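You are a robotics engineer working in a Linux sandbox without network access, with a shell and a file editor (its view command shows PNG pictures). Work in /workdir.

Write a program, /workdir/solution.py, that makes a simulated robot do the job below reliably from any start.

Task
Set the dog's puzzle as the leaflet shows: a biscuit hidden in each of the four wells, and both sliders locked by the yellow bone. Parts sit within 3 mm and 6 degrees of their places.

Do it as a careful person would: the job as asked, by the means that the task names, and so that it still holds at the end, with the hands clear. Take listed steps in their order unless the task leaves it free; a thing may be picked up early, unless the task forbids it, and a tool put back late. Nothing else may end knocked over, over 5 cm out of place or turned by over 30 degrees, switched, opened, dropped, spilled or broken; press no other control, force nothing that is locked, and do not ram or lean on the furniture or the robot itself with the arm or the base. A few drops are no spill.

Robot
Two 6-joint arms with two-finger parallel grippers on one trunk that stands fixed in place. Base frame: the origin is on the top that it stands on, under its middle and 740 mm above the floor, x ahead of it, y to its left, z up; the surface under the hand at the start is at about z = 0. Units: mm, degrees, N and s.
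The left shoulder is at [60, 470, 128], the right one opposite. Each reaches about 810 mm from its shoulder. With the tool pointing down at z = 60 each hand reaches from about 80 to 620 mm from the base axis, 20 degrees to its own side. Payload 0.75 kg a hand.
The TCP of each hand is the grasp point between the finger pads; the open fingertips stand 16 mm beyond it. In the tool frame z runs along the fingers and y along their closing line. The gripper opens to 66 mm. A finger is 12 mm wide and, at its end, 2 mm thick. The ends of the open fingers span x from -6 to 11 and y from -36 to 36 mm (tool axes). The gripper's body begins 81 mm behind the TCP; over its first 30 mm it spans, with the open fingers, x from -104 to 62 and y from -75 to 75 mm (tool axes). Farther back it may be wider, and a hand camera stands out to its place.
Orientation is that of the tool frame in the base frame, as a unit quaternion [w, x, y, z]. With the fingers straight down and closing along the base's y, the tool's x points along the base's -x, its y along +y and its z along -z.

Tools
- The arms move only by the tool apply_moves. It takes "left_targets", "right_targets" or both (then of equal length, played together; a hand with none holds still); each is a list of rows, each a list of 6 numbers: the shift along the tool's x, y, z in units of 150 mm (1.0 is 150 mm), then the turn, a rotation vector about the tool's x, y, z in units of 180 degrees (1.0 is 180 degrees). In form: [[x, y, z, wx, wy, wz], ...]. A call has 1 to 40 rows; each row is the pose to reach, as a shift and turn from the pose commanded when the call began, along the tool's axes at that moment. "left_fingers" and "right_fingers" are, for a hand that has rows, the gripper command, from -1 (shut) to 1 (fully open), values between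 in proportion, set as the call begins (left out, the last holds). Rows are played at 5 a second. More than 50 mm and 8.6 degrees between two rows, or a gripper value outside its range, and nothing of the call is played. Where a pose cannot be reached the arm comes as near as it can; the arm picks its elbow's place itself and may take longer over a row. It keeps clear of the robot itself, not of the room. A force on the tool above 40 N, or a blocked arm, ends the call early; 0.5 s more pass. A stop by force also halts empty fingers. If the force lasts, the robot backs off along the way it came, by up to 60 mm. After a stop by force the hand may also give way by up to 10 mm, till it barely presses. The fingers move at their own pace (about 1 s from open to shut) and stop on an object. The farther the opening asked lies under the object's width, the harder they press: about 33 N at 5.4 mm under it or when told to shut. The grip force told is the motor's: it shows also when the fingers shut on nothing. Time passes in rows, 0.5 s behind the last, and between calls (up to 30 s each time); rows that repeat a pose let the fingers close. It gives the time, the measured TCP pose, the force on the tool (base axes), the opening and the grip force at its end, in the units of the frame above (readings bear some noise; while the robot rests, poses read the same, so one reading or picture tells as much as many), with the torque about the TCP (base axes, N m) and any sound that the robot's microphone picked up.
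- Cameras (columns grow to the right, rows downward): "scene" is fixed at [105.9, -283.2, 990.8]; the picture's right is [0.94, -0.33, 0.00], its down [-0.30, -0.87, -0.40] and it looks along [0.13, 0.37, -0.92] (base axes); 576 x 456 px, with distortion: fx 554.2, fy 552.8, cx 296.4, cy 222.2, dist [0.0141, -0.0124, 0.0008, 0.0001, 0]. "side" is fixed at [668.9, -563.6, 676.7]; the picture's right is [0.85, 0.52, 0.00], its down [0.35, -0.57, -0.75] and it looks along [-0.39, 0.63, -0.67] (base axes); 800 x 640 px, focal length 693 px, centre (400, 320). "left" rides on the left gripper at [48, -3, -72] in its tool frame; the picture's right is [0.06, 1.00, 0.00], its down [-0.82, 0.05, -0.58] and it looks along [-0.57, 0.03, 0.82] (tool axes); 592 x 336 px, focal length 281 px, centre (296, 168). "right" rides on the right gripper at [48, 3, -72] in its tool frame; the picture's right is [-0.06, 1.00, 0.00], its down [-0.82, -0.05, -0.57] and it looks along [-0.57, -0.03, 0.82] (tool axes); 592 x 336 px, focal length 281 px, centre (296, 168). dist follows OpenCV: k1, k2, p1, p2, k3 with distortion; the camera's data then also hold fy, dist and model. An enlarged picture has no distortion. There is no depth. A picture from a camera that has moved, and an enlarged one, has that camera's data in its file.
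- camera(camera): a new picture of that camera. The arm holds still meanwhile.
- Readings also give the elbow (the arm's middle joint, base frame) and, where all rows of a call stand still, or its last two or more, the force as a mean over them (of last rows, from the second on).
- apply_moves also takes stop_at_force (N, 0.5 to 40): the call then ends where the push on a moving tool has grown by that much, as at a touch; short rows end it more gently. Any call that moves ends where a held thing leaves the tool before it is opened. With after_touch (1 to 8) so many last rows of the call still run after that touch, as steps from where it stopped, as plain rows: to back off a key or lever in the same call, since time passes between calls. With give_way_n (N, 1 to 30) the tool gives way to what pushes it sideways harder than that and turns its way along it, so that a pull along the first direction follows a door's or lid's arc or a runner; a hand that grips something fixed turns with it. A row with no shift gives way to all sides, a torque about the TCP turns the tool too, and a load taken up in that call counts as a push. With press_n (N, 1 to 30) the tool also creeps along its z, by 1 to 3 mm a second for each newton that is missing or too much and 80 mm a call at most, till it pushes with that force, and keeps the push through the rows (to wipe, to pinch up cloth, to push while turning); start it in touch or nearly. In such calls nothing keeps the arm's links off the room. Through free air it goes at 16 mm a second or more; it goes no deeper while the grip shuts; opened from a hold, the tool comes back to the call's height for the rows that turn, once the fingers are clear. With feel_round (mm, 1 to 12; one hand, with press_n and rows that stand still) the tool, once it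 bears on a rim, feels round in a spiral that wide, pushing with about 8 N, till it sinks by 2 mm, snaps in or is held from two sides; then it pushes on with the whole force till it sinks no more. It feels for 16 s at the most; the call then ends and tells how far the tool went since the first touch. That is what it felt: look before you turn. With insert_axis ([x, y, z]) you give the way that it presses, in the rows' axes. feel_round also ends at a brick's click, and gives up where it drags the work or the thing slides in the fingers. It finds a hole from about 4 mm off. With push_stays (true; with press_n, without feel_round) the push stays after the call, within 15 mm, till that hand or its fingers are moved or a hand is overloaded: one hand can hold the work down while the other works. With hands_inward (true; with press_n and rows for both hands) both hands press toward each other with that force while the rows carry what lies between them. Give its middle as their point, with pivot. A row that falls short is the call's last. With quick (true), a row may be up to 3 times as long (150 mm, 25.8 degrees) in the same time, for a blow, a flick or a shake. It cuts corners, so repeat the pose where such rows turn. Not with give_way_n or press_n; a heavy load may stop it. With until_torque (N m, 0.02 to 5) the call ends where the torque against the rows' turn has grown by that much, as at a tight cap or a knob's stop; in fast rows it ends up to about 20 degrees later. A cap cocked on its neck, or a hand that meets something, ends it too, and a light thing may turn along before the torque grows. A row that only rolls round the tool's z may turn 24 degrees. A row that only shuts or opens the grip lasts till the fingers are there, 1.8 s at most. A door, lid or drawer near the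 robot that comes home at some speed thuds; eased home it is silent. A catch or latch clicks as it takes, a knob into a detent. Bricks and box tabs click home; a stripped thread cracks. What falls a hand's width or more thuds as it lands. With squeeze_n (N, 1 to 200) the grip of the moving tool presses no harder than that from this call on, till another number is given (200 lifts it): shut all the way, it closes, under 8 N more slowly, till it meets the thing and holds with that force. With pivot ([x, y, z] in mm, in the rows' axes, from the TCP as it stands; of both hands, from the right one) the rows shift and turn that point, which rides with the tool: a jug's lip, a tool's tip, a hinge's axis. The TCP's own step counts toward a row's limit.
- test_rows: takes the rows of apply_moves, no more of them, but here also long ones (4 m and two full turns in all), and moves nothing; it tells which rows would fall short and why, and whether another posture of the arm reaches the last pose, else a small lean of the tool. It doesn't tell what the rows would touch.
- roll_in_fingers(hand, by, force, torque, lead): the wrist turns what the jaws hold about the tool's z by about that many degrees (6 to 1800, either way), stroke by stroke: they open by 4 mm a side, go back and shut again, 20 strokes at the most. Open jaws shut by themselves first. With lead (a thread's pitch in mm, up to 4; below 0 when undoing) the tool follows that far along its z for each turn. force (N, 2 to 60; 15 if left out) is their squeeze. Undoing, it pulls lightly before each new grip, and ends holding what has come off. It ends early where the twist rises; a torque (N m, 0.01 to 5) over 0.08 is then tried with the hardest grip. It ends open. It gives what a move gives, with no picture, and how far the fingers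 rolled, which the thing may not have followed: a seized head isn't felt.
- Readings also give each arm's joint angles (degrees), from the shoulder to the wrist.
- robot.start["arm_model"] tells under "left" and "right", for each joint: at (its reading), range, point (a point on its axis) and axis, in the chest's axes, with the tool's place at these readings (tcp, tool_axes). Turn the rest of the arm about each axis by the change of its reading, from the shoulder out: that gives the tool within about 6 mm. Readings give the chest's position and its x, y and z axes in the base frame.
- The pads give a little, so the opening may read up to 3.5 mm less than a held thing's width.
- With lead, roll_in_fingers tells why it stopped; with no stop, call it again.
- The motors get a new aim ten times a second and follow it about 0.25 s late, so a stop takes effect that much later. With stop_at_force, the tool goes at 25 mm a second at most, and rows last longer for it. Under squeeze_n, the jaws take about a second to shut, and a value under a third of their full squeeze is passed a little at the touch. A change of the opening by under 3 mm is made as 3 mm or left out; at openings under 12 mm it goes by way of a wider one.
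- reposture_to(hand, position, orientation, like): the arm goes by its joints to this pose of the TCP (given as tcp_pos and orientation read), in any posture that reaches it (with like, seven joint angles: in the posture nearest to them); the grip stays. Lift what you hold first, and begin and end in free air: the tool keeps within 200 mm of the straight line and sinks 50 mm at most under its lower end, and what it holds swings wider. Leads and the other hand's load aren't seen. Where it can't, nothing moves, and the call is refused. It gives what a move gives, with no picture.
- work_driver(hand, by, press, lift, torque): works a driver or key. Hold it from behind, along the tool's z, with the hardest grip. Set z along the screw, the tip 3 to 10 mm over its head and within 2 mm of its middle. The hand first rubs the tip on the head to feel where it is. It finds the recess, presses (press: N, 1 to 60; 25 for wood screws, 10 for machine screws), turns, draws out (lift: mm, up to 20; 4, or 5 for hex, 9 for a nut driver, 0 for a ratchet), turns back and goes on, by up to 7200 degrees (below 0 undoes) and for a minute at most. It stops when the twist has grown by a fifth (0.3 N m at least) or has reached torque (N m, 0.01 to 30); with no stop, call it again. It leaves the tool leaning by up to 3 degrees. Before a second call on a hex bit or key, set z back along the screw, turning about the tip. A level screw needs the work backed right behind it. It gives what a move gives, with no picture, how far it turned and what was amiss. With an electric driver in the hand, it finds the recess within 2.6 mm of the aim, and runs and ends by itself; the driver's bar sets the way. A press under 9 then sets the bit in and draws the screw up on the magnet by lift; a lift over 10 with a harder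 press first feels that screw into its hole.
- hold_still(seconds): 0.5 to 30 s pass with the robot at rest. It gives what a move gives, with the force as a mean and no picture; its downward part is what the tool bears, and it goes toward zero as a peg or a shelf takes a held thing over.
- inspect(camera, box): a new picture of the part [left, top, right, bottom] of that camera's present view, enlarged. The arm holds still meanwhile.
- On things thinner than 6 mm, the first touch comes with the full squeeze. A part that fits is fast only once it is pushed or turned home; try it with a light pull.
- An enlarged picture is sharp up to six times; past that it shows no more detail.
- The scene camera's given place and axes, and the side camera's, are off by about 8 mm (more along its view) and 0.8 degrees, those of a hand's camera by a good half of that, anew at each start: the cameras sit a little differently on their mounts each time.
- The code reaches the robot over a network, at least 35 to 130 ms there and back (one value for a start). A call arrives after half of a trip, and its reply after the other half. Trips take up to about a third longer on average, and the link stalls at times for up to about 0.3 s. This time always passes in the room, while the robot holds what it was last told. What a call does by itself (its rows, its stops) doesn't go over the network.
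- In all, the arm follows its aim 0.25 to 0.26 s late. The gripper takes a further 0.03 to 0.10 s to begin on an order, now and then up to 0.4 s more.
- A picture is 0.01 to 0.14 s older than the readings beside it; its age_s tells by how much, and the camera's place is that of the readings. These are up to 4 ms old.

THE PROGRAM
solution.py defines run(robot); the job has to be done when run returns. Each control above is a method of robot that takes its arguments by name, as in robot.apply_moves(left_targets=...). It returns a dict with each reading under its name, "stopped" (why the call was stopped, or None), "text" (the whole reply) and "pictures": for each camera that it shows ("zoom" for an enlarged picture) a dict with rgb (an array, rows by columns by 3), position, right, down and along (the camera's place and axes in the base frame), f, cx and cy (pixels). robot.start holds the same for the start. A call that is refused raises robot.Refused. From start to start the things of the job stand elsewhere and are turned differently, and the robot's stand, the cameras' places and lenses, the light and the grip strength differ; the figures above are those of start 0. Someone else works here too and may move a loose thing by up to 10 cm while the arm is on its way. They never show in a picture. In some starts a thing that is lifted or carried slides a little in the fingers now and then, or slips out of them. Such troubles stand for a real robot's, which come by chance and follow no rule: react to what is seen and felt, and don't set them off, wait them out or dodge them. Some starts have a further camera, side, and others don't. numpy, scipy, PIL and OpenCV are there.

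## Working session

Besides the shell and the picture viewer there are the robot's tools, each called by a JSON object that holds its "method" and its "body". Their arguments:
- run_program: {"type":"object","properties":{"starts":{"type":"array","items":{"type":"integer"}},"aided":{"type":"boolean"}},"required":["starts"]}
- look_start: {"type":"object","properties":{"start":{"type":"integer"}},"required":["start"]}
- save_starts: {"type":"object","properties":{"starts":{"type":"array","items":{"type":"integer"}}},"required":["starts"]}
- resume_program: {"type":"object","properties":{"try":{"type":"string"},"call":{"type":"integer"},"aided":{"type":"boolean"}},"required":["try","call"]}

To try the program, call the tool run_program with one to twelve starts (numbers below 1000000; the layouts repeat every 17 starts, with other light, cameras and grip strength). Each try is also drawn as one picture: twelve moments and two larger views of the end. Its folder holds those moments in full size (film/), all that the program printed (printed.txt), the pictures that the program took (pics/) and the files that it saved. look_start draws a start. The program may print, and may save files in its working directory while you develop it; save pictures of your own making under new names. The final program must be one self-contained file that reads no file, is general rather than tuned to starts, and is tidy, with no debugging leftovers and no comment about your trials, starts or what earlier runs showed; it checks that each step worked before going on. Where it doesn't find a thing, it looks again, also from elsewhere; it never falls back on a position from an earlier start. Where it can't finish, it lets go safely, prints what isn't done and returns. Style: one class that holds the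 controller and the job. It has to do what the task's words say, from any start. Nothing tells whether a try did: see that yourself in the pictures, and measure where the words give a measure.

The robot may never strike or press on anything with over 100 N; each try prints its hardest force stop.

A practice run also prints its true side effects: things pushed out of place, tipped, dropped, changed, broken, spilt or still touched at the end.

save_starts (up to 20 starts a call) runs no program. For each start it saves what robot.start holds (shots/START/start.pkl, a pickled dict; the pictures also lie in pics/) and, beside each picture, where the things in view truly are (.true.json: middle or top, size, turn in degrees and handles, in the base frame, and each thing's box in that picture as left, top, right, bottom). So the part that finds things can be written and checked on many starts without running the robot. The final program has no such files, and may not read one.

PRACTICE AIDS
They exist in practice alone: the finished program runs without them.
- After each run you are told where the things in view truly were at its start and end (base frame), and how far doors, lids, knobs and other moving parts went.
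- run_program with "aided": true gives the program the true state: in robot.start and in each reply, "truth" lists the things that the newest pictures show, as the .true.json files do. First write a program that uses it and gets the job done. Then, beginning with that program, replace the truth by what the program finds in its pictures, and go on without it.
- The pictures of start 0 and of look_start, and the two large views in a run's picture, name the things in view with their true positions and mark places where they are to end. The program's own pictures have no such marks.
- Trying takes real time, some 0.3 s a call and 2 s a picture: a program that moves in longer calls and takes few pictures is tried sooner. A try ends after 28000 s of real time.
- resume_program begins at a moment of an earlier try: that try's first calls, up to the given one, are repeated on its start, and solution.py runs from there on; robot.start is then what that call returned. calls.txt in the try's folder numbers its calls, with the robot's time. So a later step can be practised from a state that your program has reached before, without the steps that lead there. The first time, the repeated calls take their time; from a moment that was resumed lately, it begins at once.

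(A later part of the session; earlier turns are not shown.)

```bash
cd /workdir && cat src/f_job.py
```

```text
    # ------------------------------------------------------------ planning

    def strain(self, arm, tool, opening, ignore=None):
        """How awkward a pose is to work in and to come down to; infinite where it can't be done."""
        above, joints = raised(tool, 40), joints_for(arm, tool)
        if not (within_reach(arm, tool, joints) and within_reach(arm, above, joints_for(arm, above))):
            return np.inf
        room = self.room(tool, opening, ignore)
        if room < 0:
            return np.inf
        from_body = (post_distance(transform(tool, OPEN_HAND[:, :3]), self.body) - OPEN_HAND[:, 3]).min()
        excess = [(stretch(arm, tool) - 0.8) / 0.06, (abs(joints[5]) - 120 * DEG) / (20 * DEG),
                  abs(joints[3]) / (40 * DEG), (8 - room) / 4, (32 - from_body) / 5]
        return np.square(np.maximum(excess, 0)).sum()

    def strains(self, arm, kind, frames, gap, ignore=None):
        """The strain of handling a part at all these poses, for each yaw and lean; setbacks shuffle the choice."""
        table = np.full((len(YAWS), len(LEANS)), np.inf)
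        for i, j in np.ndindex(table.shape):
            if thickness(kind, YAWS[i]):
                opening = np.clip(thickness(kind, YAWS[i]) + gap, 0, FULL_OPENING)
                grip = grip_pose(kind, YAWS[i], LEANS[j])
                table[i, j] = max(self.strain(arm, frame @ grip, opening, ignore) for frame in frames)
        return table + (LEANS / (22 * DEG)) ** 2 + self.setbacks * self.chance.random(table.shape)

    def plan(self, kind, places):
        """The easiest way to get a loose part to one of the places: straight, or first to a spot between the arms."""
        stray = next((part for part in self.loose if part.kind is kind and not standing(part)), None)
        parts = [stray] if stray else [part for part in self.loose if part.kind is kind]
        picks = [(arm, part, self.strains(arm, kind, [part.pose], 22, part)) for arm in self.arms for part in parts]
        puts = [(arm, place, self.strains(arm, kind, [self.board @ place.entry], 8, stray))
                for arm in self.arms for place in places]
        options = [paired(arm, part, pick, place, put) for arm, part, pick in picks
                   for other, place, put in puts if other is arm]
        best = min(options, key=lambda option: option.cost)
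        if best.cost > 13:
            arm, part, pick = min(picks, key=lambda entry: entry[2].min())
            other, _, put = min(puts, key=lambda entry: entry[2].min())
            for spot in self.spots([arm, other], kind, part):
                relay = paired(arm, part, pick, None, self.strains(arm, kind, [spot], 16, part))
                relay.spot = spot
                relay.cost += put.min() + self.strains(other, kind, [spot], 22, part).min() + 8
                best = min(best, relay, key=lambda option: option.cost)
        if best.cost == np.inf:
            for part in parts:
                self.forget(part)
            raise RuntimeError(f'neither hand can bring a {kind.name} to its place')
        return best

    def plan_touch(self, kind, frames, ignore, cost=0):
        """The hand, and its pose in a part's frame, for working with shut fingers where it would hold the part."""
        tables = [self.strains(arm, kind, [self.board @ frame for frame in frames], -FULL_OPENING, ignore)
                  + 3 * arm.parked + cost for arm in self.arms]
        k, i, j = np.unravel_index(np.argmin(tables), np.shape(tables))
        if tables[k][i, j] == np.inf:
            raise RuntimeError(f'neither hand gets at the {kind.name}')
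        return self.arms[k], grip_pose(kind, YAWS[i], LEANS[j])

    def spots(self, arms, kind, ignore=None):
        """Free spots on the table that these arms reach with most ease."""
        points = grid(np.arange(130, 480, 20), np.arange(-300, 301, 20), (0,))
        posts = [(*part.pose[:2, 3], part.kind.radius, 100) for part in self.loose if part is not ignore]
        room = np.minimum(post_distance(points, posts + [(0, 0, 90, 100)]), board_distance(points, self.board))
        if self.leaflet:
            room = np.minimum(room, leaflet_distance(points, self.leaflet.pose) - 40)
        room -= kind.radius
        far = np.max([np.linalg.norm(points[:, :2] - arm.shoulder[:2], axis=1) for arm in arms], axis=0)
        cost = np.where(room > 12, abs(far - 380) - 1.5 * np.minimum(room, 35), np.inf)
        return [pose(points[i]) for i in np.argsort(cost)[:9:3] if cost[i] < np.inf]

    def best_turn(self, arm, frame, period, grip):
        """Of the turns about z by whole periods, the one at which the load is easiest to hold at frame."""
        turns = [pose(turn=Z * yaw) for yaw in np.arange(0, 359 * DEG, period or YAWS[1])]
        costs = [self.strain(arm, frame @ turn @ inverse(grip), arm.held.span + 8) for turn in turns]
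        if min(costs) == np.inf:
            raise RuntimeError(f'the {arm.side} hand cannot put the {arm.held.kind.name} there as it holds it')
        return turns[np.argmin(costs)]

    def lookout(self, arm, tool, point, ahead=18.0):
        """The tool, turned the same, drawn back till a point stands in the clear middle of its camera's view."""
        for depth in range(90, 200, 10):
            frame = drawn_in(arm, pose(point - transform(tool, (-ahead, 0, depth))) @ tool)
            if self.lowest(arm, frame) > CRUISE and self.room(frame, FULL_OPENING, load=arm.held) > CLEARANCE:
                break
        return frame

    def lookout_past_load(self, arm, goal):
        """A lookout near the goal from which the load leaves enough of the board in sight."""
        def edges_in_sight(tool):
            view = altered(arm.held.view, frame=tool @ arm.mount)
            return min((sample(view.hidden, project(view, self.board, BOARD_EDGES[:, :3]), 1) == 0).sum(), 260)

        tool, point = self.holding(arm, goal), transform(self.board, goal[:3, 3])
        tools = [self.lookout(arm, tool, point, ahead) for ahead in (10, 35, 60, 85)]
        return max(tools, key=lambda tool: edges_in_sight(tool) * within_reach(arm, tool, joints_for(arm, tool)))

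    # ------------------------------------------------------------ taking hold

    def refit(self, view, part, reach):
        """Fits a loose part once more, from close by."""
        kind, start, spread = part.kind, part.pose, 0.7 * stray_spread(part.kind)
        if standing(part):
            start, spread = levelled(part.pose), spread_of(10, 0.8, 0.3, 10 if kind.period else 0.1)
        elif kind is BISCUIT:
            view = without_wood(view, self.board)
        fit = fit_part(self.singled_out(view, kind, part.pose, part), kind, start, spread, reach, self.board)
        if not convincing(fit, 0.6):
            self.forget(part)
            raise RuntimeError(f'the {kind.name} is no longer where it was')
        part.pose = fit.pose

    def pick(self, plan):
        arm, part, kind = plan.arm, plan.part, plan.part.kind
        grip, planned, span = grip_pose(kind, plan.yaw, plan.lean), part.pose, thickness(kind, plan.yaw)
        self.set_fingers(arm, FULL_OPENING)
        self.travel(arm, self.lookout(arm, planned @ grip, transform(planned, Z * kind.height / 2)))
        view = self.look(arm)
        if not standing(part):
            self.track_board(arm, view, search=False)
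            self.refit(view, part, 7)
        elif part not in self.notice(view):
            self.forget(part)
            self.disproved.append(part)
            raise RuntimeError(f'the {kind.name} is not where it was')
        turn = heading(inverse(planned) @ part.pose)
        part.pose = part.pose @ pose(turn=-Z * (kind.period * round(turn / kind.period) if kind.period else turn))
        if np.linalg.norm(difference(planned, part.pose)[3:]) > 15 * DEG or \
                self.strain(arm, part.pose @ grip, min(span + 16, FULL_OPENING), part) == np.inf:
            raise RuntimeError(f'the {kind.name} needs another grip')
        self.travel(arm, raised(part.pose @ grip, kind.height + 12 - kind.tips), 16)
        self.refit(self.look(arm), part, 5)
        self.set_fingers(arm, min(span + 22, FULL_OPENING))
        self.settle(arm, raised(part.pose @ grip, kind.height + 12 - kind.tips), 3, 6)
        self.glide(arm, part.pose @ grip, 7)
        self.refit(self.look(arm), part, 3)
        self.settle(arm, part.pose @ grip, 1.2, 1.3)
        self.set_fingers(arm, 0, kind.squeeze)
        if not span - 6 < arm.opening < span + 3:
            raise RuntimeError(f'the fingers missed the {kind.name}')
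        view = self.look(arm)
        self.refit(view, part, 3)
        self.forget(part)
        view.hidden = grown(robot_pixels(self.without(view, [(part.pose, kind.solids)])), 3)
        arm.held = Record(kind=kind, grip=inverse(arm.tool) @ part.pose, meant=inverse(grip), span=arm.opening,
                          view=view)

    def check_grip(self, arm, view):
        """Sees how the part now sits in the fingers."""
        held, frame = arm.held, arm.tool @ arm.held.grip
        if arm.opening < held.span - 6:
            raise RuntimeError(f'the {held.kind.name} has slipped out')
        if held.kind is BISCUIT:
            fit = fit_biscuit(view, self.board, [frame], spread_of(0.15, 0.15, 0.2, 0.01), (2, 2))
            if fit.share < 0.7:
                starts = [arm.tool @ pose(shift) @ held.grip for shift in grid(range(-6, 7, 2), (0,), range(-2, 9, 2))]
                fit = fit_biscuit(view, self.board, starts, spread_of(0.7, 0.7, 3, 0.01), (4, 2, 2))
                if fit.share < 0.85:
                    return
        else:
            view, turn = self.singled_out(view, held.kind, frame), 1 if held.kind.period else 0.01
            fit = fit_held_part(view, held.kind, frame, spread_of(0.5, 0.5, 0.7, 0.7 * turn), 1, self.board)
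            for reach in (2.5, 7):
                if fit.share < 0.8:
                    wider = fit_held_part(view, held.kind, frame, spread_of(4, 4, 8, 8 * turn), reach, self.board)
                    fit = wider if wider.share > fit.share + 0.08 else fit
            if not convincing(fit, 0.7):
                raise RuntimeError(f'the {held.kind.name} has shifted in the fingers')
        held.grip = inverse(arm.tool) @ fit.pose

    def check_load(self, arm):
        """Looks at the load and the board; gives the load's pose in the board's frame."""
        view = self.look(arm)
        self.check_grip(arm, view)
        self.track_board(arm, view, search=False)
        return inverse(self.board) @ arm.tool @ arm.held.grip

    # ------------------------------------------------------------ putting down

    def holding(self, arm, frame):
        """The tool's pose that has its load at a pose in the board's frame."""
        return self.board @ frame @ inverse(arm.held.grip)

    def let_go(self, arm, gap):
        held, arm.held = arm.held, None
        self.set_fingers(arm, min(held.span + gap, FULL_OPENING), held.kind.squeeze)

    def set_down(self, arm, spot):
        """Lowers the load till it touches the table; one that has turned in the fingers rights itself there."""
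        tool = spot @ self.best_turn(arm, spot, 0, arm.held.meant) @ inverse(arm.held.meant)
        self.travel(arm, raised(tool, CRUISE), 28)
        with suppress(RuntimeError):
            self.check_grip(arm, self.look(arm))
        tool = raised(tool, -self.lowest(arm, tool))
        self.glide(arm, raised(tool, 12), 12)
        self.glide(arm, tool, 4, -2 * Z)
        self.loose.append(Part(arm.held.kind, levelled(arm.tool @ arm.held.grip)))
        self.let_go(arm, 16)

    def carry(self, arm, entry):
        """Brings the load to where the hand sees the board past it; gives the load's goal in the board's frame."""
        for _ in range(3):
            goal = entry @ self.best_turn(arm, self.board @ entry, arm.held.kind.period, arm.held.grip)
            planned = self.holding(arm, goal)
            self.travel(arm, self.lookout_past_load(arm, goal), 28)
            view = self.look(arm)
            self.check_grip(arm, view)
            if not self.track_board(arm, view):
                raise RuntimeError('the board is out of sight')
            change = difference(planned, self.holding(arm, goal))
            if np.linalg.norm(change[:3]) < 12 and np.linalg.norm(change[3:]) < 6 * DEG:
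                return goal
        raise RuntimeError('the board or the load keeps shifting')

    def align(self, arm, frame, flat, height):
        """Brings the load to a pose in the air over the board, by sight."""
        self.travel(arm, self.holding(arm, raised(frame, 8)), 14)
        for attempt in range(4):
            self.settle(arm, self.holding(arm, frame), flat if attempt else 3, height, arm.held.grip[:3, 3])
            miss = difference(self.check_load(arm), frame)
            if near_enough(miss / 1.3, flat, height):
                return

    def lower_biscuit(self, arm, goal):
        """Lets a biscuit as far into its well as the fingers can follow."""
        self.align(arm, raised(goal, 4), 1.0, 3)
        while self.room(self.holding(arm, raised(goal, -1)), arm.held.span + 7) > -0.7 and goal[2, 3] > WELL_FLOOR + 2:
            goal = raised(goal, -1)
        deepest = self.holding(arm, goal)
        self.glide(arm, deepest, 4)
        for _ in range(3):
            tool = self.holding(arm, goal)
            self.settle(arm, raised(tool, deepest[2, 3] - tool[2, 3]), 1.0, 1.5, arm.held.grip[:3, 3])
            if apart(self.check_load(arm), goal) < 1.3:
                break

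    def insert(self, arm, goal):
        """Sets the load into its recess; a side that stays up on the rim goes in first the next time."""
        held, high = arm.held, 0 * Z
        for _ in range(4):
            at = self.slip_in(arm, goal, high)
            if at[2, 3] < FLOOR + 3.5 and tilt(at) < 5.5 * DEG:
                return
            high = -unit(at[:3, 2] * (1, 1, 0))
            self.rise(arm, RAIL_TOP + 15)
            if np.linalg.norm(difference(held.meant, held.grip)[3:]) > 18 * DEG or \
                    self.strain(arm, self.holding(arm, goal), held.span + 8) == np.inf:
                break
        raise RuntimeError(f'the {held.kind.name} does not go in')

    def slip_in(self, arm, goal, first):
        """Puts in a low corner of the load, slides it to the walls and lays the load flat; gives where it then is."""
        kind = arm.held.kind
        ways = turned(((1, 0),), count=8) if kind is ROUND_COVER else grid((1, -1), (1, -1), (0,))
        rim = (RAIL_TOP if kind is SLIDER or kind is BONE else BOARD_TOP) - FLOOR

        def slanted(way, shift, height, share=1.0):
            frame = pose(turn=np.cross(Z, unit(way)) * SLANT * share) @ goal
            frame[:3, 3] = goal[:3, 3] + way * shift + Z * height
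            return frame

        def ease(way):
            tool = self.holding(arm, slanted(way, -ASIDE, rim + 8))
            joints = joints_for(arm, tool)
            lean = np.pi - tilt(tool)
            return (not within_reach(arm, tool, joints)) + stretch(arm, tool) + 0.05 * lean - 0.2 * way @ first

        way = min(ways, key=ease)
        self.align(arm, slanted(way, -ASIDE, rim + 8), 1.0, 3)
        stages = [(-ASIDE, 6.5, 1), (2.5, 5.5, 1), (2.0, 3, 1), (1.0, 0, 0)]
        if kind is SLIDER or kind is BONE:
            stages[:1] = [(-ASIDE, 11.5, 1), (2.5 * X - ASIDE * Y, 10.5, 1), (1.5 * X - ASIDE * Y, 6.5, 1)]
        for shift, height, share in stages:
            self.glide(arm, self.holding(arm, slanted(way, shift, height, share)), 4, -3 * Z)
        return self.check_load(arm)

    def sighted(self, view, place, frame):
        """The pose, in the board's frame, of a part that lies flat at about frame; None if the view shows none."""
        kind = place.kind
        view = self.singled_out(view, kind, self.board @ frame, place.part)
        if kind is BISCUIT:
            fit = fit_biscuit_in_well(view, self.board, frame)
            at = inverse(self.board) @ fit.pose
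            inside = fit.match > 0.2 or apart(at, frame) < 4.3
            return at if inside and fit.share > 0.76 and fit.count >= 20 else None
        spread, starts = spread_of(0.7, 0.3, 0.3, 1 if kind.period else 0.1), [frame]
        if kind is SLIDER:
            spread[0], starts = 3.7, [blend(place.entry, place.rest, step / 11) for step in range(-1, 12)]
        fit = max((fit_part(view, kind, self.board @ start, spread, 2.5, self.board) for start in starts),
                  key=lambda fit: (fit.hug + fit.share) * min(fit.count, 30))
        at, miss = inverse(self.board) @ fit.pose, difference(self.board @ frame, fit.pose)
        sunk = fit.afloat < 12 or kind is SLIDER and abs(at[0, 3]) > 5
        shown = max(fit.hug, fit.share) > 0.65 and fit.count >= 20
        return at if shown and sunk and abs(miss[1]) < 2.2 and abs(miss[2]) < 1.5 else None

    def confirm(self, place, frame, first_views=()):
        """Makes sure that a part lies in the board at about frame, looking from other sides if need be."""
        for arm, view in chain(first_views, self.views_of(transform(self.board, frame[:3, 3]), (0, 60, -60))):
            at = self.sighted(view, place, frame) if self.track_board(arm, view) else None
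            if at is not None:
                return at
        place.part = None
        raise RuntimeError(f'the {place.name} does not lie in its place')

    def inspect(self, arm, place, frame):
        """Draws the hand back from a part that it has left at about frame, and sees where the part lies."""
        place.part = Part(place.kind, frame)
        self.rise(arm, CRUISE)
        self.set_fingers(arm, FULL_OPENING)
        point = transform(self.board, frame[:3, 3] + Z * place.kind.height / 2)
        self.travel(arm, self.lookout(arm, arm.tool, point), 20)
        place.part.pose = self.confirm(place, frame, [(arm, self.look(arm))])

    def ready_to_hide(self, place):
        """Whether the biscuit that is to go under a part still lies near the middle of its well."""
        below = next(other for other in self.places if apart(other.rest, place.rest) < 1)
        if below is not place and all(apart(at, self.board @ below.rest) > 48 for _, at in self.things()):
            at = self.confirm(below, below.rest)
            if apart(at, below.rest) > 2.2:
                below.part.pose = at
                return done(below)
        return True

    def centre(self, place):
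        """Draws a biscuit toward the middle of its well with the tips of the shut fingers."""
        place.nudges += 1
        frame, way = place.part.pose, 0.75 * (place.rest - place.part.pose)[:3, 3]
        arm, grip = self.plan_touch(BISCUIT, [raised(place.rest, BISCUIT.height - BISCUIT.tips)], None)
        tool = self.board @ place.rest @ grip
        corner = np.array([2.7 + 5 * np.clip(-8 * tool[2, 0], -1, 1), 0, FINGERTIP])

        def touching(height):
            point = transform(self.board, frame[:3, 3] - 0.9 * way + Z * (BISCUIT.height + height))
            return pose(point - transform(tool, corner)) @ tool

        self.approach_board(arm, touching(0))
        self.travel(arm, touching(24), 14)
        self.settle(arm, touching(22), 2, 4)
        self.glide(arm, touching(4), 6)
        self.settle(arm, touching(4), 1.5, 2)
        self.glide(arm, touching(-1), 3, -2 * Z)
        lead = arm.lead.copy()
        self.settle(arm, pose(self.board[:3, :3] @ way - 0.7 * Z) @ arm.tool, 0.8, 2.5)
        arm.lead = lead
        self.glide(arm, raised(arm.tool, 22), 6)
        self.inspect(arm, place, place.rest)

    def approach_board(self, arm, tool):
        """Takes a fresh look at the board from over a pose of the tool, then shuts the fingers."""
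        self.set_fingers(arm, FULL_OPENING)
        self.travel(arm, self.lookout(arm, tool, transform(tool, FINGERTIP * Z)))
        if not self.track_board(arm, self.look(arm)):
            raise RuntimeError('the board is out of sight')
        self.set_fingers(arm, 0)

    def push(self, place):
        """Pushes a slider along the channel to its end, by its knob, with shut fingers."""
        slider, way = place.part, np.sign(place.rest[0, 3])
        start, end = (pose((x, CHANNEL_Y, FLOOR)) for x in (slider.pose[0, 3] - 27 * way, place.rest[0, 3] - 15 * way))
        arm, grip = self.plan_touch(SLIDER, [start, end], slider, 2 * np.sin(2 * YAWS[:, None]) ** 2)
        self.approach_board(arm, self.board @ start @ grip)
        self.travel(arm, self.board @ raised(start, 26) @ grip, 14)
        self.settle(arm, self.board @ raised(start, 24) @ grip, 2, 4)
        self.glide(arm, self.board @ start @ grip, 7)
        self.settle(arm, self.board @ start @ grip, 2.5, 2.5)
        for share in (0.4, 0.7, 1):
            before, tool = self.board, self.board @ blend(start, end, share) @ grip
            self.glide(arm, tool, 6)
            seen = self.track_board(arm, self.look(arm), search=False)
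            if not seen or apart(before, self.board) > 4 or apart(arm.tool, tool) > 6:
                break
        else:
            self.settle(arm, self.board @ end @ grip, 1.8, 4)
        self.glide(arm, pose(self.board[:3, :3] @ (-5 * way, 0, 12)) @ arm.tool, 7)
        self.inspect(arm, place, place.rest)
        if not done(place):
            raise RuntimeError(f'the {place.name} has stopped short')

    def bring(self, places):
        """Takes a loose part to one of some places of its kind, or at least nearer."""
        kind = places[0].kind
        plan = self.plan(kind, places)
        arm, place = plan.arm, plan.place
        self.pick(plan)
        if place is None:
            self.set_down(arm, plan.spot)
            return
        goal = self.carry(arm, place.entry)
        if kind is BISCUIT:
            self.lower_biscuit(arm, goal)
        else:
            self.insert(arm, goal)
        self.let_go(arm, 7 if kind is BISCUIT else 12)
        self.inspect(arm, place, place.rest if kind is BISCUIT else place.entry)

    # ------------------------------------------------------------ the job

    def take_step(self, place):
        kind = place.kind
        if kind is BISCUIT and place.part:
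            self.centre(place)
        elif place.part:
            place.part.pose = self.confirm(place, place.part.pose)
            if not done(place) and self.ready_to_hide(place):
                self.push(place)
        elif self.missing(kind):
            self.survey()
            if self.missing(kind):
                self.search(kind)
        elif kind is BISCUIT:
            self.bring([other for other in self.undone() if other.kind is BISCUIT and not other.part])
        elif kind is SLIDER or self.ready_to_hide(place):
            self.bring([place])

    def review(self):
        """Looks once more at the parts that lie on top; one that no view shows in its place is not done."""
        for place in self.places:
            if place.kind is not BISCUIT and place.kind is not SLIDER:
                self.confirm(place, place.rest)

    def free_hands(self):
        """After a setback: stands any load on the table, opens the fingers and lifts them clear."""
        for arm in self.arms:
            if arm.held:
                self.set_fingers(arm, 0, arm.held.kind.squeeze)
                arm.held = arm.held if arm.opening > arm.held.span - 6 else None
            if not arm.held and not arm.parked:
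                self.set_fingers(arm, min(arm.opening + 8, FULL_OPENING))
            self.rise(arm, CRUISE)
            if arm.halted:
                self.restate_aim(arm)
            if arm.held:
                spots = self.spots([arm], arm.held.kind)
                self.set_down(arm, spots[self.setbacks % len(spots)])
                self.rise(arm, CRUISE)

    def attempt(self, step, *arguments):
        """Runs a step from free hands; tells whether it went through."""
        try:
            if self.shaken:
                self.free_hands()
            self.shaken = False
            step(*arguments)
        except Exception as setback:
            print(f'Setback: {setback}')
            self.setbacks += PATIENCE // 2 if isinstance(setback, LookupError) else 1
            self.shaken = True
        return not self.shaken

    def run(self):
        while self.setbacks < PATIENCE and not self.attempt(self.prepare):
            pass
        most = 0
        while self.setbacks < PATIENCE:
            undone = self.undone()
            if len(self.places) - len(undone) > most:
                most, self.setbacks = len(self.places) - len(undone), 0
            if undone:
                self.attempt(self.take_step, undone[0])
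            elif self.attempt(self.review):
                break
        for arm in self.arms * 3:
            if not arm.parked:
                self.attempt(self.park, arm)
        undone = ', '.join(place.name for place in self.undone())
        print(f'Not done: {undone}.' if undone else 'The puzzle is set.')


def done(place):
    """Whether a place has its part; the oftener a biscuit was nudged, the farther off the middle it may lie."""
    if place.part is None:
        return False
    if place.kind is SLIDER:
        return abs(place.part.pose[0, 3]) > SLIDER_X - 1
    return place.kind is not BISCUIT or apart(place.part.pose, place.rest) < 1.5 + 0.1 * place.nudges ** 2


def convincing(fit, share):
    """Whether a part's fit lies on enough edges, or else covers the part's colour closely."""
    return fit.share >= share and max(fit.match, fit.hug) > 0.7 or fit.share > 0.35 and fit.match > 0.86


def standing(part):
    """Whether a loose part stands upright on the table."""
    return tilt(part.pose) < 4 * DEG and part.pose[2, 3] < 12


def grip_pose(kind, yaw, lean):
    """The tool's pose in the frame of a part that it takes."""
    return pointing_down(Z * kind.hold, yaw, lean) @ pose((-1.7, 0, kind.hold - kind.tips - FINGERTIP))


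def paired(arm, part, pick, place, put):
    """The best grip for taking a part and putting it down, turned in any way that suits the place."""
    shifts = range(0, len(YAWS), round(part.kind.period / YAWS[1]) if place and part.kind.period else 1)
    costs = np.array([pick + np.roll(put, -shift, axis=0) for shift in shifts])
    _, i, j = np.unravel_index(costs.argmin(), costs.shape)
    return Record(arm=arm, part=part, place=place, yaw=YAWS[i], lean=LEANS[j], cost=costs.min())


def run(robot):
    PuzzleSetter(robot).run()
```

```bash
cd /workdir && cat src/a_geometry.py src/b_shapes.py src/d_arm.py
```

```text
"""Sets the dog's puzzle: four biscuits, two sliders, the bone and both covers.

Poses are 4 x 4 matrices, lengths are in mm and angles in radians.
"""
from contextlib import suppress
from dataclasses import make_dataclass
from itertools import chain
from types import SimpleNamespace as Record

import cv2
import numpy as np

DEG = np.pi / 180
X, Y, Z = np.eye(3)


# ---------------------------------------------------------------- poses

def rotation(vector):
    return cv2.Rodrigues(np.asarray(vector, float))[0]


def rotation_vector(matrix):
    skew = np.array([matrix[2, 1] - matrix[1, 2], matrix[0, 2] - matrix[2, 0], matrix[1, 0] - matrix[0, 1]]) / 2
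    sine, cosine = np.linalg.norm(skew), (matrix[0, 0] + matrix[1, 1] + matrix[2, 2] - 1) / 2
    if sine < 1e-4:
        return skew if cosine > 0 else cv2.Rodrigues(np.array(matrix[:3, :3]))[0].ravel()
    return skew * np.arctan2(sine, cosine) / sine


def pose(shift=(0, 0, 0), turn=(0, 0, 0)):
    result = np.eye(4)
    result[:3, :3], result[:3, 3] = rotation(turn), shift
    return result


def pose_of_axes(position, axes):
    u, _, v = np.linalg.svd(np.array(axes, float).T)
    result = pose(position)
    result[:3, :3] = u @ v
    return result


def pose_of_quaternion(position, quaternion):
    vector = np.array(quaternion[1:], float)
    sine = max(np.linalg.norm(vector), 1e-9)
    return pose(position, vector / sine * 2 * np.arctan2(sine, quaternion[0]))


def quaternion_of(frame):
    turn = rotation_vector(frame)
    half = np.linalg.norm(turn) / 2
    return np.r_[np.cos(half), np.sin(half) * unit(turn)]


def inverse(frame):
    result = np.eye(4)
    result[:3, :3] = frame[:3, :3].T
    result[:3, 3] = -frame[:3, 3] @ frame[:3, :3]
    return result


def difference(start, end):
    """Shift and turn from one pose to another, in the axes of the first."""
    step = inverse(start) @ end
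    return np.r_[step[:3, 3], rotation_vector(step)]


def apart(one, other):
    """The level distance between two poses."""
    return np.linalg.norm(one[:2, 3] - other[:2, 3])


def near_enough(miss, flat, height):
    return np.hypot(miss[0], miss[1]) < flat and abs(miss[2]) < height and np.linalg.norm(miss[3:]) < 1.5 * DEG


def blend(start, end, share):
    step = difference(start, end) * share
    return start @ pose(step[:3], step[3:])


def transform(frame, points):
    return np.asarray(points, float) @ frame[:3, :3].T + frame[:3, 3]


def raised(frame, height):
    return pose(Z * height) @ frame


def heading(frame):
    return np.arctan2(frame[1, 0] - frame[0, 1], frame[0, 0] + frame[1, 1])


def tilt(frame):
    return np.arccos(np.clip(frame[2, 2], -1, 1))


def levelled(frame, height=0.0):
    return pose((frame[0, 3], frame[1, 3], height), Z * heading(frame))


def wrapped(angle, period=2 * np.pi):
    return (angle + period / 2) % period - period / 2


def unit(vectors):
    return vectors / np.maximum(np.linalg.norm(vectors, axis=-1, keepdims=True), 1e-9)


def grid(*axes):
    return np.stack(np.meshgrid(*axes, indexing='ij'), -1).reshape(-1, len(axes)).astype(float)


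def altered(record, **changes):
    return Record(**{**vars(record), **changes})


# ---------------------------------------------------------------- shapes
# The board's x runs along its channel, its y from the channel toward the paw print.

RAIL_TOP, BOARD_TOP, FLOOR, WELL_FLOOR = 42.0, 37.0, 29.0, 9.0
CHANNEL_Y, CHANNEL_END, SLIDER_X = -40.0, 82.5, 55.5
ROUND_AT, SQUARE_AT = (-52.0, 46.0), (52.0, 46.0)
WELLS = ((-SLIDER_X, CHANNEL_Y), (SLIDER_X, CHANNEL_Y), ROUND_AT, SQUARE_AT)
WELL_RADIUS = 17.0
FINGERTIP = 16.0


def board_height(x, y):
    """Height of the bare board over points of its own frame; 0 beside it."""
    along, across = abs(x), abs(y - CHANNEL_Y)
    height = BOARD_TOP * (np.hypot(np.maximum(along - 88.5, 0), np.maximum(abs(y) - 75.5, 0)) < 16.5)
    height[(along < CHANNEL_END) & (across < 26)] = FLOOR
    height[np.hypot(x - ROUND_AT[0], y - ROUND_AT[1]) < 26] = FLOOR
    height[np.maximum(abs(x - SQUARE_AT[0]), abs(y - SQUARE_AT[1])) < 24] = FLOOR
    height[np.minimum(np.hypot(along - SLIDER_X, across),
                      np.hypot(along - SQUARE_AT[0], y - SQUARE_AT[1])) < WELL_RADIUS] = WELL_FLOOR
    height[(along > 29.2) & (along < 89.8) & (across > 20.3) & (across < 35.7)] = RAIL_TOP
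    return height


def line_edge(start, end, bright, spacing=3.0, polar=1):
    """Rows of point, tangent, way to the brighter side, and whether that side is sure."""
    start, end = np.array(start, float), np.array(end, float)
    count = max(2, int(np.linalg.norm(end - start) / spacing))
    share = 0.04 + 0.92 * (np.arange(count)[:, None] + 0.5) / count
    return np.c_[start + (end - start) * share, np.tile(np.r_[unit(end - start), bright, polar], (count, 1))]


def oval_edge(centre, a, b, count, outward=1, polar=1, first=0.0, span=2 * np.pi):
    angle = first + span * (np.arange(count) + 0.5) / count
    cos, sin, zero = np.cos(angle), np.sin(angle), np.zeros(count)
    return np.c_[np.c_[a * cos, b * sin, zero] + centre, unit(np.c_[-a * sin, b * cos, zero]),
                 outward * unit(np.c_[b * cos, a * sin, zero]), zero + polar]


def board_edges():
    top, paw, rail = BOARD_TOP, BOARD_TOP + 0.4, RAIL_TOP - 0.2
    sx, sy = SQUARE_AT
    edges = [oval_edge((*ROUND_AT, top), 25.9, 25.9, 60), oval_edge((0, 40.2, paw), 7.5, 6.6, 18)]
    edges += [oval_edge((*well, FLOOR), WELL_RADIUS, WELL_RADIUS, 36) for well in WELLS]
    for s in (1, -1):
        edges += [line_edge((-88.5, 92 * s, top), (88.5, 92 * s, top), -s * Y, 4),
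                  line_edge((105 * s, -75.5, top), (105 * s, 75.5, top), -s * X, 4),
                  line_edge((-29, CHANNEL_Y + 26 * s, top), (29, CHANNEL_Y + 26 * s, top), s * Y, 2),
                  line_edge((CHANNEL_END * s, -60, top), (CHANNEL_END * s, -20, top), s * X),
                  line_edge((sx - 24, sy + 24 * s, top), (sx + 24, sy + 24 * s, top), s * Y, 2.5),
                  line_edge((sx + 24 * s, sy - 24, top), (sx + 24 * s, sy + 24, top), s * X, 2.5),
                  oval_edge((11.05 * s, 47.7, paw), 3, 3.85, 10), oval_edge((3.95 * s, 55.25, paw), 3, 3.85, 10)]
        for t in (1, -1):
            inner, outer = CHANNEL_Y + 20.2 * t, CHANNEL_Y + 35.8 * t
            corner, first = (88.5 * s, 75.5 * t, top), np.arctan2(t, s) - np.pi / 4
            edges += [oval_edge(corner, 16.5, 16.5, 5, -1, 1, first, np.pi / 2),
                      line_edge((29.2 * s, inner, rail), (89.8 * s, inner, rail), t * Y, 4, 0),
                      line_edge((29.2 * s, outer, rail), (89.8 * s, outer, rail), t * Y, 4, 0),
                      line_edge((29.2 * s, inner, rail), (29.2 * s, outer, rail), -s * X, 4, 0),
                      line_edge((89.8 * s, inner, rail), (89.8 * s, outer, rail), s * X, 4, 0)]
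            edges += [oval_edge((x * s, CHANNEL_Y + 31 * t, RAIL_TOP + 0.3), 2.85, 2.85, 8, 1, 0) for x in (38, 81)]
    return np.vstack(edges)


def finger_edges(opening):
    """The outline of both fingers as the hand's camera sees it, in the tool frame."""
    edges = []
    for s in (1, -1):
        near, far = np.array([7.7, s * opening / 2, FINGERTIP]), np.array([-2.25, s * opening / 2, FINGERTIP])
        back = near + 1.6 * s * Y
        edges += [line_edge(near, far, -s * Y, 1), line_edge(near, back, X + Z, 1),
                  line_edge(back, back + 22 * np.array([0.192, 0.463 * s, -1]), X + s * Y, 1),
                  line_edge(far, far + 50 * np.array([-0.36, 0.1 * s, -1]), -s * Y, 2)]
    return np.vstack(edges)


def finger_solid(opening, side):
    """Corners of a hull round one finger, in the tool frame."""
    corners = [(7.7 + 0.192 * h, y, FINGERTIP - h) for h in (0, 66) for y in (0.1 * h, 1.6 + 0.463 * h)]
    corners += [(-2.3 - 0.36 * h, y, FINGERTIP - h) for h in (0, 66) for y in (0.1 * h, 1.6 + 0.463 * h)]
    return (np.array(corners) + Y * opening / 2) * (1, side, 1)


def block(half_x, half_y, low, high, bevel):
    corners = grid((1, -1), (1, -1), (1, -1))[:, None]
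    ways = np.array([X, Y, Z, unit(X + Y), unit(X + Z), unit(Y + Z)])
    half = np.array([half_x, half_y, (high - low) / 2])
    return (corners * (half - bevel + bevel * ways)).reshape(-1, 3) + Z * (low + high) / 2


def turned(profile, x=0.0, y=0.0, count=36):
    angle = np.arange(count) * 2 * np.pi / count
    return np.vstack([np.c_[x + r * np.cos(angle), y + r * np.sin(angle), np.full(count, z)] for r, z in profile])


def knob(foot):
    head = ((8.7, 14.6), (10, 15.1), (10.5, 16.4), (10.5, 20.2), (10, 21.4), (8.7, 21.9))
    return [turned(((9, foot), (9, foot + 16)), count=24), turned([(r, foot + z) for r, z in head], count=24)]


def bone_solids():
    posts = [turned(((6.2, 14), (6.2, 32), (4.1, 34)), x, y, 16) for x, y in grid((19, -19), (5.25, -5.25))]
    return [block(28, 25, 0, 14, 1.3), block(16, 6, 14, 34, 2.2)] + posts


# solids: convex pieces; posts: (radius, height) of cylinders round it; period: the turn that looks the same (0: any);
# tips, hold: heights of the fingertips and of the pads' touch in the grip; squeeze: the grip's force in N;
# hue, palest: its range of hues and least saturation; tint: the mix of colours that shows it best.
BISCUIT = Record(name='biscuit', count=4, height=15.5, radius=13.5, period=0, tips=5.5, hold=8.5, squeeze=6,
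                 solids=[turned(((11.6, 0), (12.8, 1.3), (13.35, 5.5), (13.35, 9.8), (12.8, 14), (11.6, 15.3)))],
                 posts=((13.5, 16),), hue=(17, 35), palest=0.3, tint=(1, 0, -1))
SLIDER = Record(name='slider', count=2, height=35, radius=36, period=np.pi, tips=20, hold=30, squeeze=200,
                solids=[block(26, 25, 0, 6.9, 1), block(26, 17.9, 6.9, 12.9, 1)] + knob(13),
                posts=((35, 13), (11, 35)), hue=(195, 240), palest=0.2, tint=(-1, 0, 1))
BONE = Record(name='bone', count=1, height=34, radius=37.5, period=np.pi, tips=20, hold=26, squeeze=200,
              solids=bone_solids(), posts=((36, 14), (26, 34)), hue=(37, 62), palest=0.3, tint=(0, 1, -1))
ROUND_COVER = Record(name='round cover', count=1, height=52, radius=25, period=0, tips=37, hold=47, squeeze=200,
                     solids=[turned(((25, 0), (25, 11.7), (16.2, 29.8)), count=48)] + knob(29.8),
                     posts=((25, 20), (20, 30), (11, 52)), hue=(-14, 11), palest=0.22, tint=(1, -1, 0))
SQUARE_COVER = Record(name='square cover', count=1, height=40, radius=32.5, period=np.pi / 2, tips=25, hold=35,
                      squeeze=200, solids=[block(23, 23, 0, 17.9, 1.2)] + knob(17.9),
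                      posts=((31, 18), (11, 40)), hue=(90, 155), palest=0.14, tint=(-1, 1, 0))
KINDS = (BISCUIT, SLIDER, BONE, ROUND_COVER, SQUARE_COVER)
BOARD_EDGES = board_edges()
BOARD_SOLID = np.vstack([turned(((16.5, 0), (16.5, BOARD_TOP)), x, y, 16)
                         for x, y in grid((88.5, -88.5), (75.5, -75.5))])
Part = make_dataclass('Part', ['kind', 'pose'], eq=False)
Place = make_dataclass('Place', ['kind', 'name', 'rest', 'entry', 'part', 'nudges'], eq=False)

# The leaflet's frame lies in the middle of its lower edge, with y pointing to its back.
LEAFLET_HALF, LEAFLET_DEPTH, LEAFLET_TOP = 210.0, 193.0, np.array([0.0, 148.0, 263.0])
LEAFLET_SOLID = np.array([X * s * LEAFLET_HALF + corner for s in (1, -1)
                          for corner in (0 * Y, LEAFLET_TOP, Y * LEAFLET_DEPTH)])


def leaflet_places():
    """The places in the board's frame, in the leaflet's order; a part is put in at entry and ends at rest."""
    def place(kind, name, rest, entry=None):
        return Place(kind, name, pose(rest), pose(entry or rest), None, 0)

    gap = (0, CHANNEL_Y, FLOOR)
    names = ('first slider', 'second slider', 'round cover', 'square cover')
    return [*(place(BISCUIT, f'biscuit under the {name}', (*at, WELL_FLOOR), (*at, FLOOR + 2))
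              for name, at in zip(names, WELLS)),
            *(place(SLIDER, name, (*at, FLOOR), gap) for name, at in zip(names[:2], WELLS)),
            place(BONE, 'bone', gap),
            place(ROUND_COVER, names[2], (*ROUND_AT, FLOOR)),
            place(SQUARE_COVER, names[3], (*SQUARE_AT, FLOOR))]


def thickness(kind, yaw):
    """What the fingers span when they take a part at this yaw of the hand; None where they get no hold."""
    if kind is not BONE:
        return 26.5 if kind is BISCUIT else 21.0
    return 12.0 if abs(np.sin(yaw)) < 0.01 else 50.4 if abs(np.cos(yaw)) < 0.01 else None


# ---------------------------------------------------------------- the arms

JOINTS = [0, 1, 3, 4, 5, 6]
AXES = np.array([-Z, Y, Y, -X, Y, -X])
FLANGE = pose(turn=Y * np.pi / 2)
FULL_OPENING = 66.0
STIFFNESS = np.array([43, 265, 227, 10.4, 37, 10.4]) * 1000
# How far a joint's aim leads the joint while it turns backward and forward, and the least turn worth asking for.
USUAL_LEAD = np.array([[-0.12, -2.1, -0.45, -0.15, -1.15, -0.2], [0.12, 0.4, 0.9, 0.15, -0.55, 0.2]]) * DEG
LEAST_TURN = np.array([0.05, 0.25, 0.12, 0.15, 0.12, 0.3]) * DEG
# Spread of the errors in an arm's readings: one offset for each joint, then a shift and a turn of the tool.
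ERROR_SPREAD = np.r_[np.array([1.5, 0.35, 0.4, 3, 1.5, 2.5]) * DEG, 1.2, 0.3, 0.5, np.full(3, 0.25 * DEG)]


def arm_of(start, side):
    model = start['arm_model'][side]
    points = np.array(model['point'])[JOINTS] + start['chest position']
    at, shoulder = np.array(model['at'])[JOINTS] * DEG, points[1]
    upper, fore, outward = points[2] - shoulder, points[4] - points[2], np.cross(model['axis'][1], Z)
    rise, slope = np.arctan2(upper[2], upper @ outward), np.arctan2(fore[2], fore @ outward)
    return Record(side=side, shoulder=shoulder, upper=np.linalg.norm(upper), fore=np.linalg.norm(fore),
                  hand=np.linalg.norm(np.array(model['tcp']) + start['chest position'] - points[4]),
                  zero=np.array([0, -rise - at[1], rise - slope - at[2], 0, 0, 0]),
                  limits=np.array([model['range'][i] for i in JOINTS]).T * DEG, errors=np.zeros(12),
                  lead=USUAL_LEAD.copy(), held=None, parked=False, halted=False)


def links(arm, joints):
    frames = [pose(arm.shoulder)]
    for length, axis, angle in zip((0, 0, arm.upper, arm.fore, 0, 0), AXES, joints + arm.zero):
        frames.append(frames[-1] @ pose(X * length, axis * angle))
    return frames[1:] + [frames[-1] @ pose(X * arm.hand) @ FLANGE]


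def tool_of(arm, joints):
    return links(arm, joints)[-1]


def stretch(arm, tool):
    return np.linalg.norm(tool[:3, 3] - arm.hand * tool[:3, 2] - arm.shoulder) / (arm.upper + arm.fore)


def joints_of(arm, tool):
    """Joint angles for a tool pose, elbow up; the arm comes out straight where the pose is too far."""
    x, y, z = tool[:3, 3] - arm.hand * tool[:3, 2] - arm.shoulder
    span, bearing, pitch = np.sqrt(x * x + y * y + z * z), np.arctan2(y, x), np.arctan2(z, np.hypot(x, y))
    rise, slope = (pitch + s * np.arccos(np.clip((a * a + span * span - b * b) / (2 * a * span), -1, 1))
                   for s, a, b in ((1, arm.upper, arm.fore), (-1, arm.fore, arm.upper)))
    wrist = rotation(Y * slope) @ rotation(-Z * bearing) @ tool[:3, :3] @ FLANGE[:3, :3].T
    return np.array([-bearing, -rise, rise - slope, -np.arctan2(wrist[1, 0], -wrist[2, 0]),
                     np.arccos(np.clip(wrist[0, 0], -1, 1)), -np.arctan2(wrist[0, 1], wrist[0, 2])]) - arm.zero


def true_tool(arm, read_joints, errors):
    return tool_of(arm, read_joints + errors[:6]) @ pose(errors[6:9], errors[9:])


def joints_for(arm, tool):
    """What the joints must read for the tool truly to be there."""
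    return joints_of(arm, tool @ inverse(pose(arm.errors[6:9], arm.errors[9:]))) - arm.errors[:6]


def jacobian_of(arm, joints, point):
    frames = np.array(links(arm, joints + arm.errors[:6])[:6])
    axes = np.einsum('nij,nj->ni', frames[:, :3, :3], AXES)
    return np.vstack([np.cross(axes, point - frames[:, :3, 3]).T, axes.T])


def within_reach(arm, tool, joints):
    room = np.minimum(joints - arm.limits[0], arm.limits[1] - joints).min()
    return stretch(arm, tool) < 0.975 and room > 7 * DEG and joints[4] > 15 * DEG


def drawn_in(arm, tool):
    """The pose itself, or the nearest one toward the shoulder that the arm reaches."""
    while stretch(arm, tool) > 0.975:
        tool = pose(3 * unit(arm.shoulder + arm.hand * tool[:3, 2] - tool[:3, 3])) @ tool
    return tool


def pointing_down(point, yaw, lean=0.0):
    """A tool pose whose fingers lean toward yaw, with the camera on the other side."""
    return pose(point, Z * yaw) @ pose(turn=Y * (np.pi - lean))


def course(arm, start, end, pace):
    """Joint angles along a straight line of the tool, pace mm a row at most, easing in and out."""
    first, last = tool_of(arm, start)[:3, 3], tool_of(arm, end)[:3, 3]
    length = max(np.linalg.norm(last - first), 260 * abs(end - start).max())
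    count = max(2, int(np.ceil(1.3 * length / pace)))
    path = []
    for share in np.arange(1, count) / count:
        share -= 0.3 * np.sin(2 * np.pi * share) / (2 * np.pi)
        joints = start + (end - start) * share
        tool, point = tool_of(arm, joints), first + (last - first) * share
        swing = wrapped(np.angle(complex(*(point - arm.shoulder)[:2]) / complex(*(tool[:3, 3] - arm.shoulder)[:2])))
        tool = pose(turn=Z * swing) @ tool
        tool[:3, 3] = point
        path.append(joints + wrapped(joints_of(arm, tool) - joints))
    return path + [end]


def short_steps(arm, start, end):
    """Joint angles that lead to end in steps no longer than a row may be."""
    gap, middle = difference(tool_of(arm, start), tool_of(arm, end)), (start + end) / 2
    if np.linalg.norm(gap[:3]) < 48 and np.linalg.norm(gap[3:]) < 8.3 * DEG:
        return [end]
    return short_steps(arm, start, middle) + short_steps(arm, middle, end)


def calibrated(arms, sightings, board):
    """Both arms' reading errors and the board's pose that best explain the sightings (arm, joints, fit in the tool)."""
    def solve(moved_at):
        spread = np.r_[ERROR_SPREAD, ERROR_SPREAD, 40, 40, 5 * DEG, 60, 60, 20 * DEG]

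        def board_of(values, index):
            x, y, yaw = values[24:27] + values[27:] * (index >= moved_at)
            return board @ pose((x, y, 0), Z * yaw)

        def misses(values):
            rows = [values / spread]
            for index, (arm, joints, fit) in enumerate(sightings):
                errors = values[:12] if arm is arms[0] else values[12:24]
                miss = difference(true_tool(arm, joints, errors) @ fit.pose, board_of(values, index))
                noise = 2 * fit.doubt + np.diag(np.square(spread_of(0.4, 0.4, 0.1, 0.12)))
                rows.append(np.linalg.solve(np.linalg.cholesky(noise), miss))
            return np.concatenate(rows)

        values = np.zeros(len(spread))
        for _ in range(4):
            now = misses(values)
            slopes = np.array([(misses(values + step) - now) * 1000 for step in np.diag(spread) / 1000]).T
            values -= spread * np.linalg.lstsq(slopes, now, rcond=None)[0]
        return np.square(misses(values)).sum(), values, board_of(values, len(sightings) - 1)

    best = solve(len(sightings))
    if best[0] > 15 * len(sightings):
        best = min([best] + [solve(index) for index in range(1, len(sightings))], key=lambda result: result[0])
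    return best[1][:24].reshape(2, 12), best[2]


# ---------------------------------------------------------------- room to move

NEARBY = np.vstack([0 * Z, turned(((1.5, 0), (3, 0), (4.5, 0)), count=8)])


def hand_points(opening):
    """Points on the gripper in the tool frame, each with the room that it needs."""
    fingers = [(x, s * (opening / 2 + y), FINGERTIP - h, 2 + 0.08 * h) for s in (1, -1) for h in (0, 6, 12, 25, 45, 66)
               for x in (7.7 + 0.192 * h, -2.3 - 0.36 * h) for y in (0.1 * h, 1.6 + 0.463 * h)]
    body = np.vstack([grid((-35, 15, 62), (-75, -38, 0, 38, 75), (-81, -140), (10,)),
                      grid((-112, -72), (-24, 0, 24), (-84, -135), (10,)), [(0, 0, -200, 55)]])
    return np.vstack([fingers, body])


OPEN_HAND = hand_points(FULL_OPENING)


def post_distance(points, posts):
    """Distance of each point from the nearest of some upright cylinders (x, y, radius, height)."""
    posts = np.array(posts)
    beside = np.linalg.norm(points[:, None, :2] - posts[:, :2], axis=2) - posts[:, 2]
    return np.maximum(beside, points[:, None, 2] - posts[:, 3]).min(1)


def board_distance(points, board):
    x, y, z = transform(inverse(board), points).T
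    distance = np.maximum(np.maximum(abs(x) - 105, abs(y) - 92), z - RAIL_TOP)
    near = distance < 6
    if near.any():
        dx, dy, _ = NEARBY.T
        over = z[near, None] - board_height(x[near, None] + dx, y[near, None] + dy)
        distance[near] = np.minimum(np.maximum(np.hypot(dx, dy), over).min(1), 6)
    return distance


def leaflet_distance(points, leaflet):
    x, y, z = transform(inverse(leaflet), points).T
    before_face = (z * LEAFLET_TOP[1] - y * LEAFLET_TOP[2]) / np.linalg.norm(LEAFLET_TOP)
    return np.max([abs(x) - LEAFLET_HALF, before_face, y - LEAFLET_DEPTH, z - LEAFLET_TOP[2]], axis=0) - 8
```

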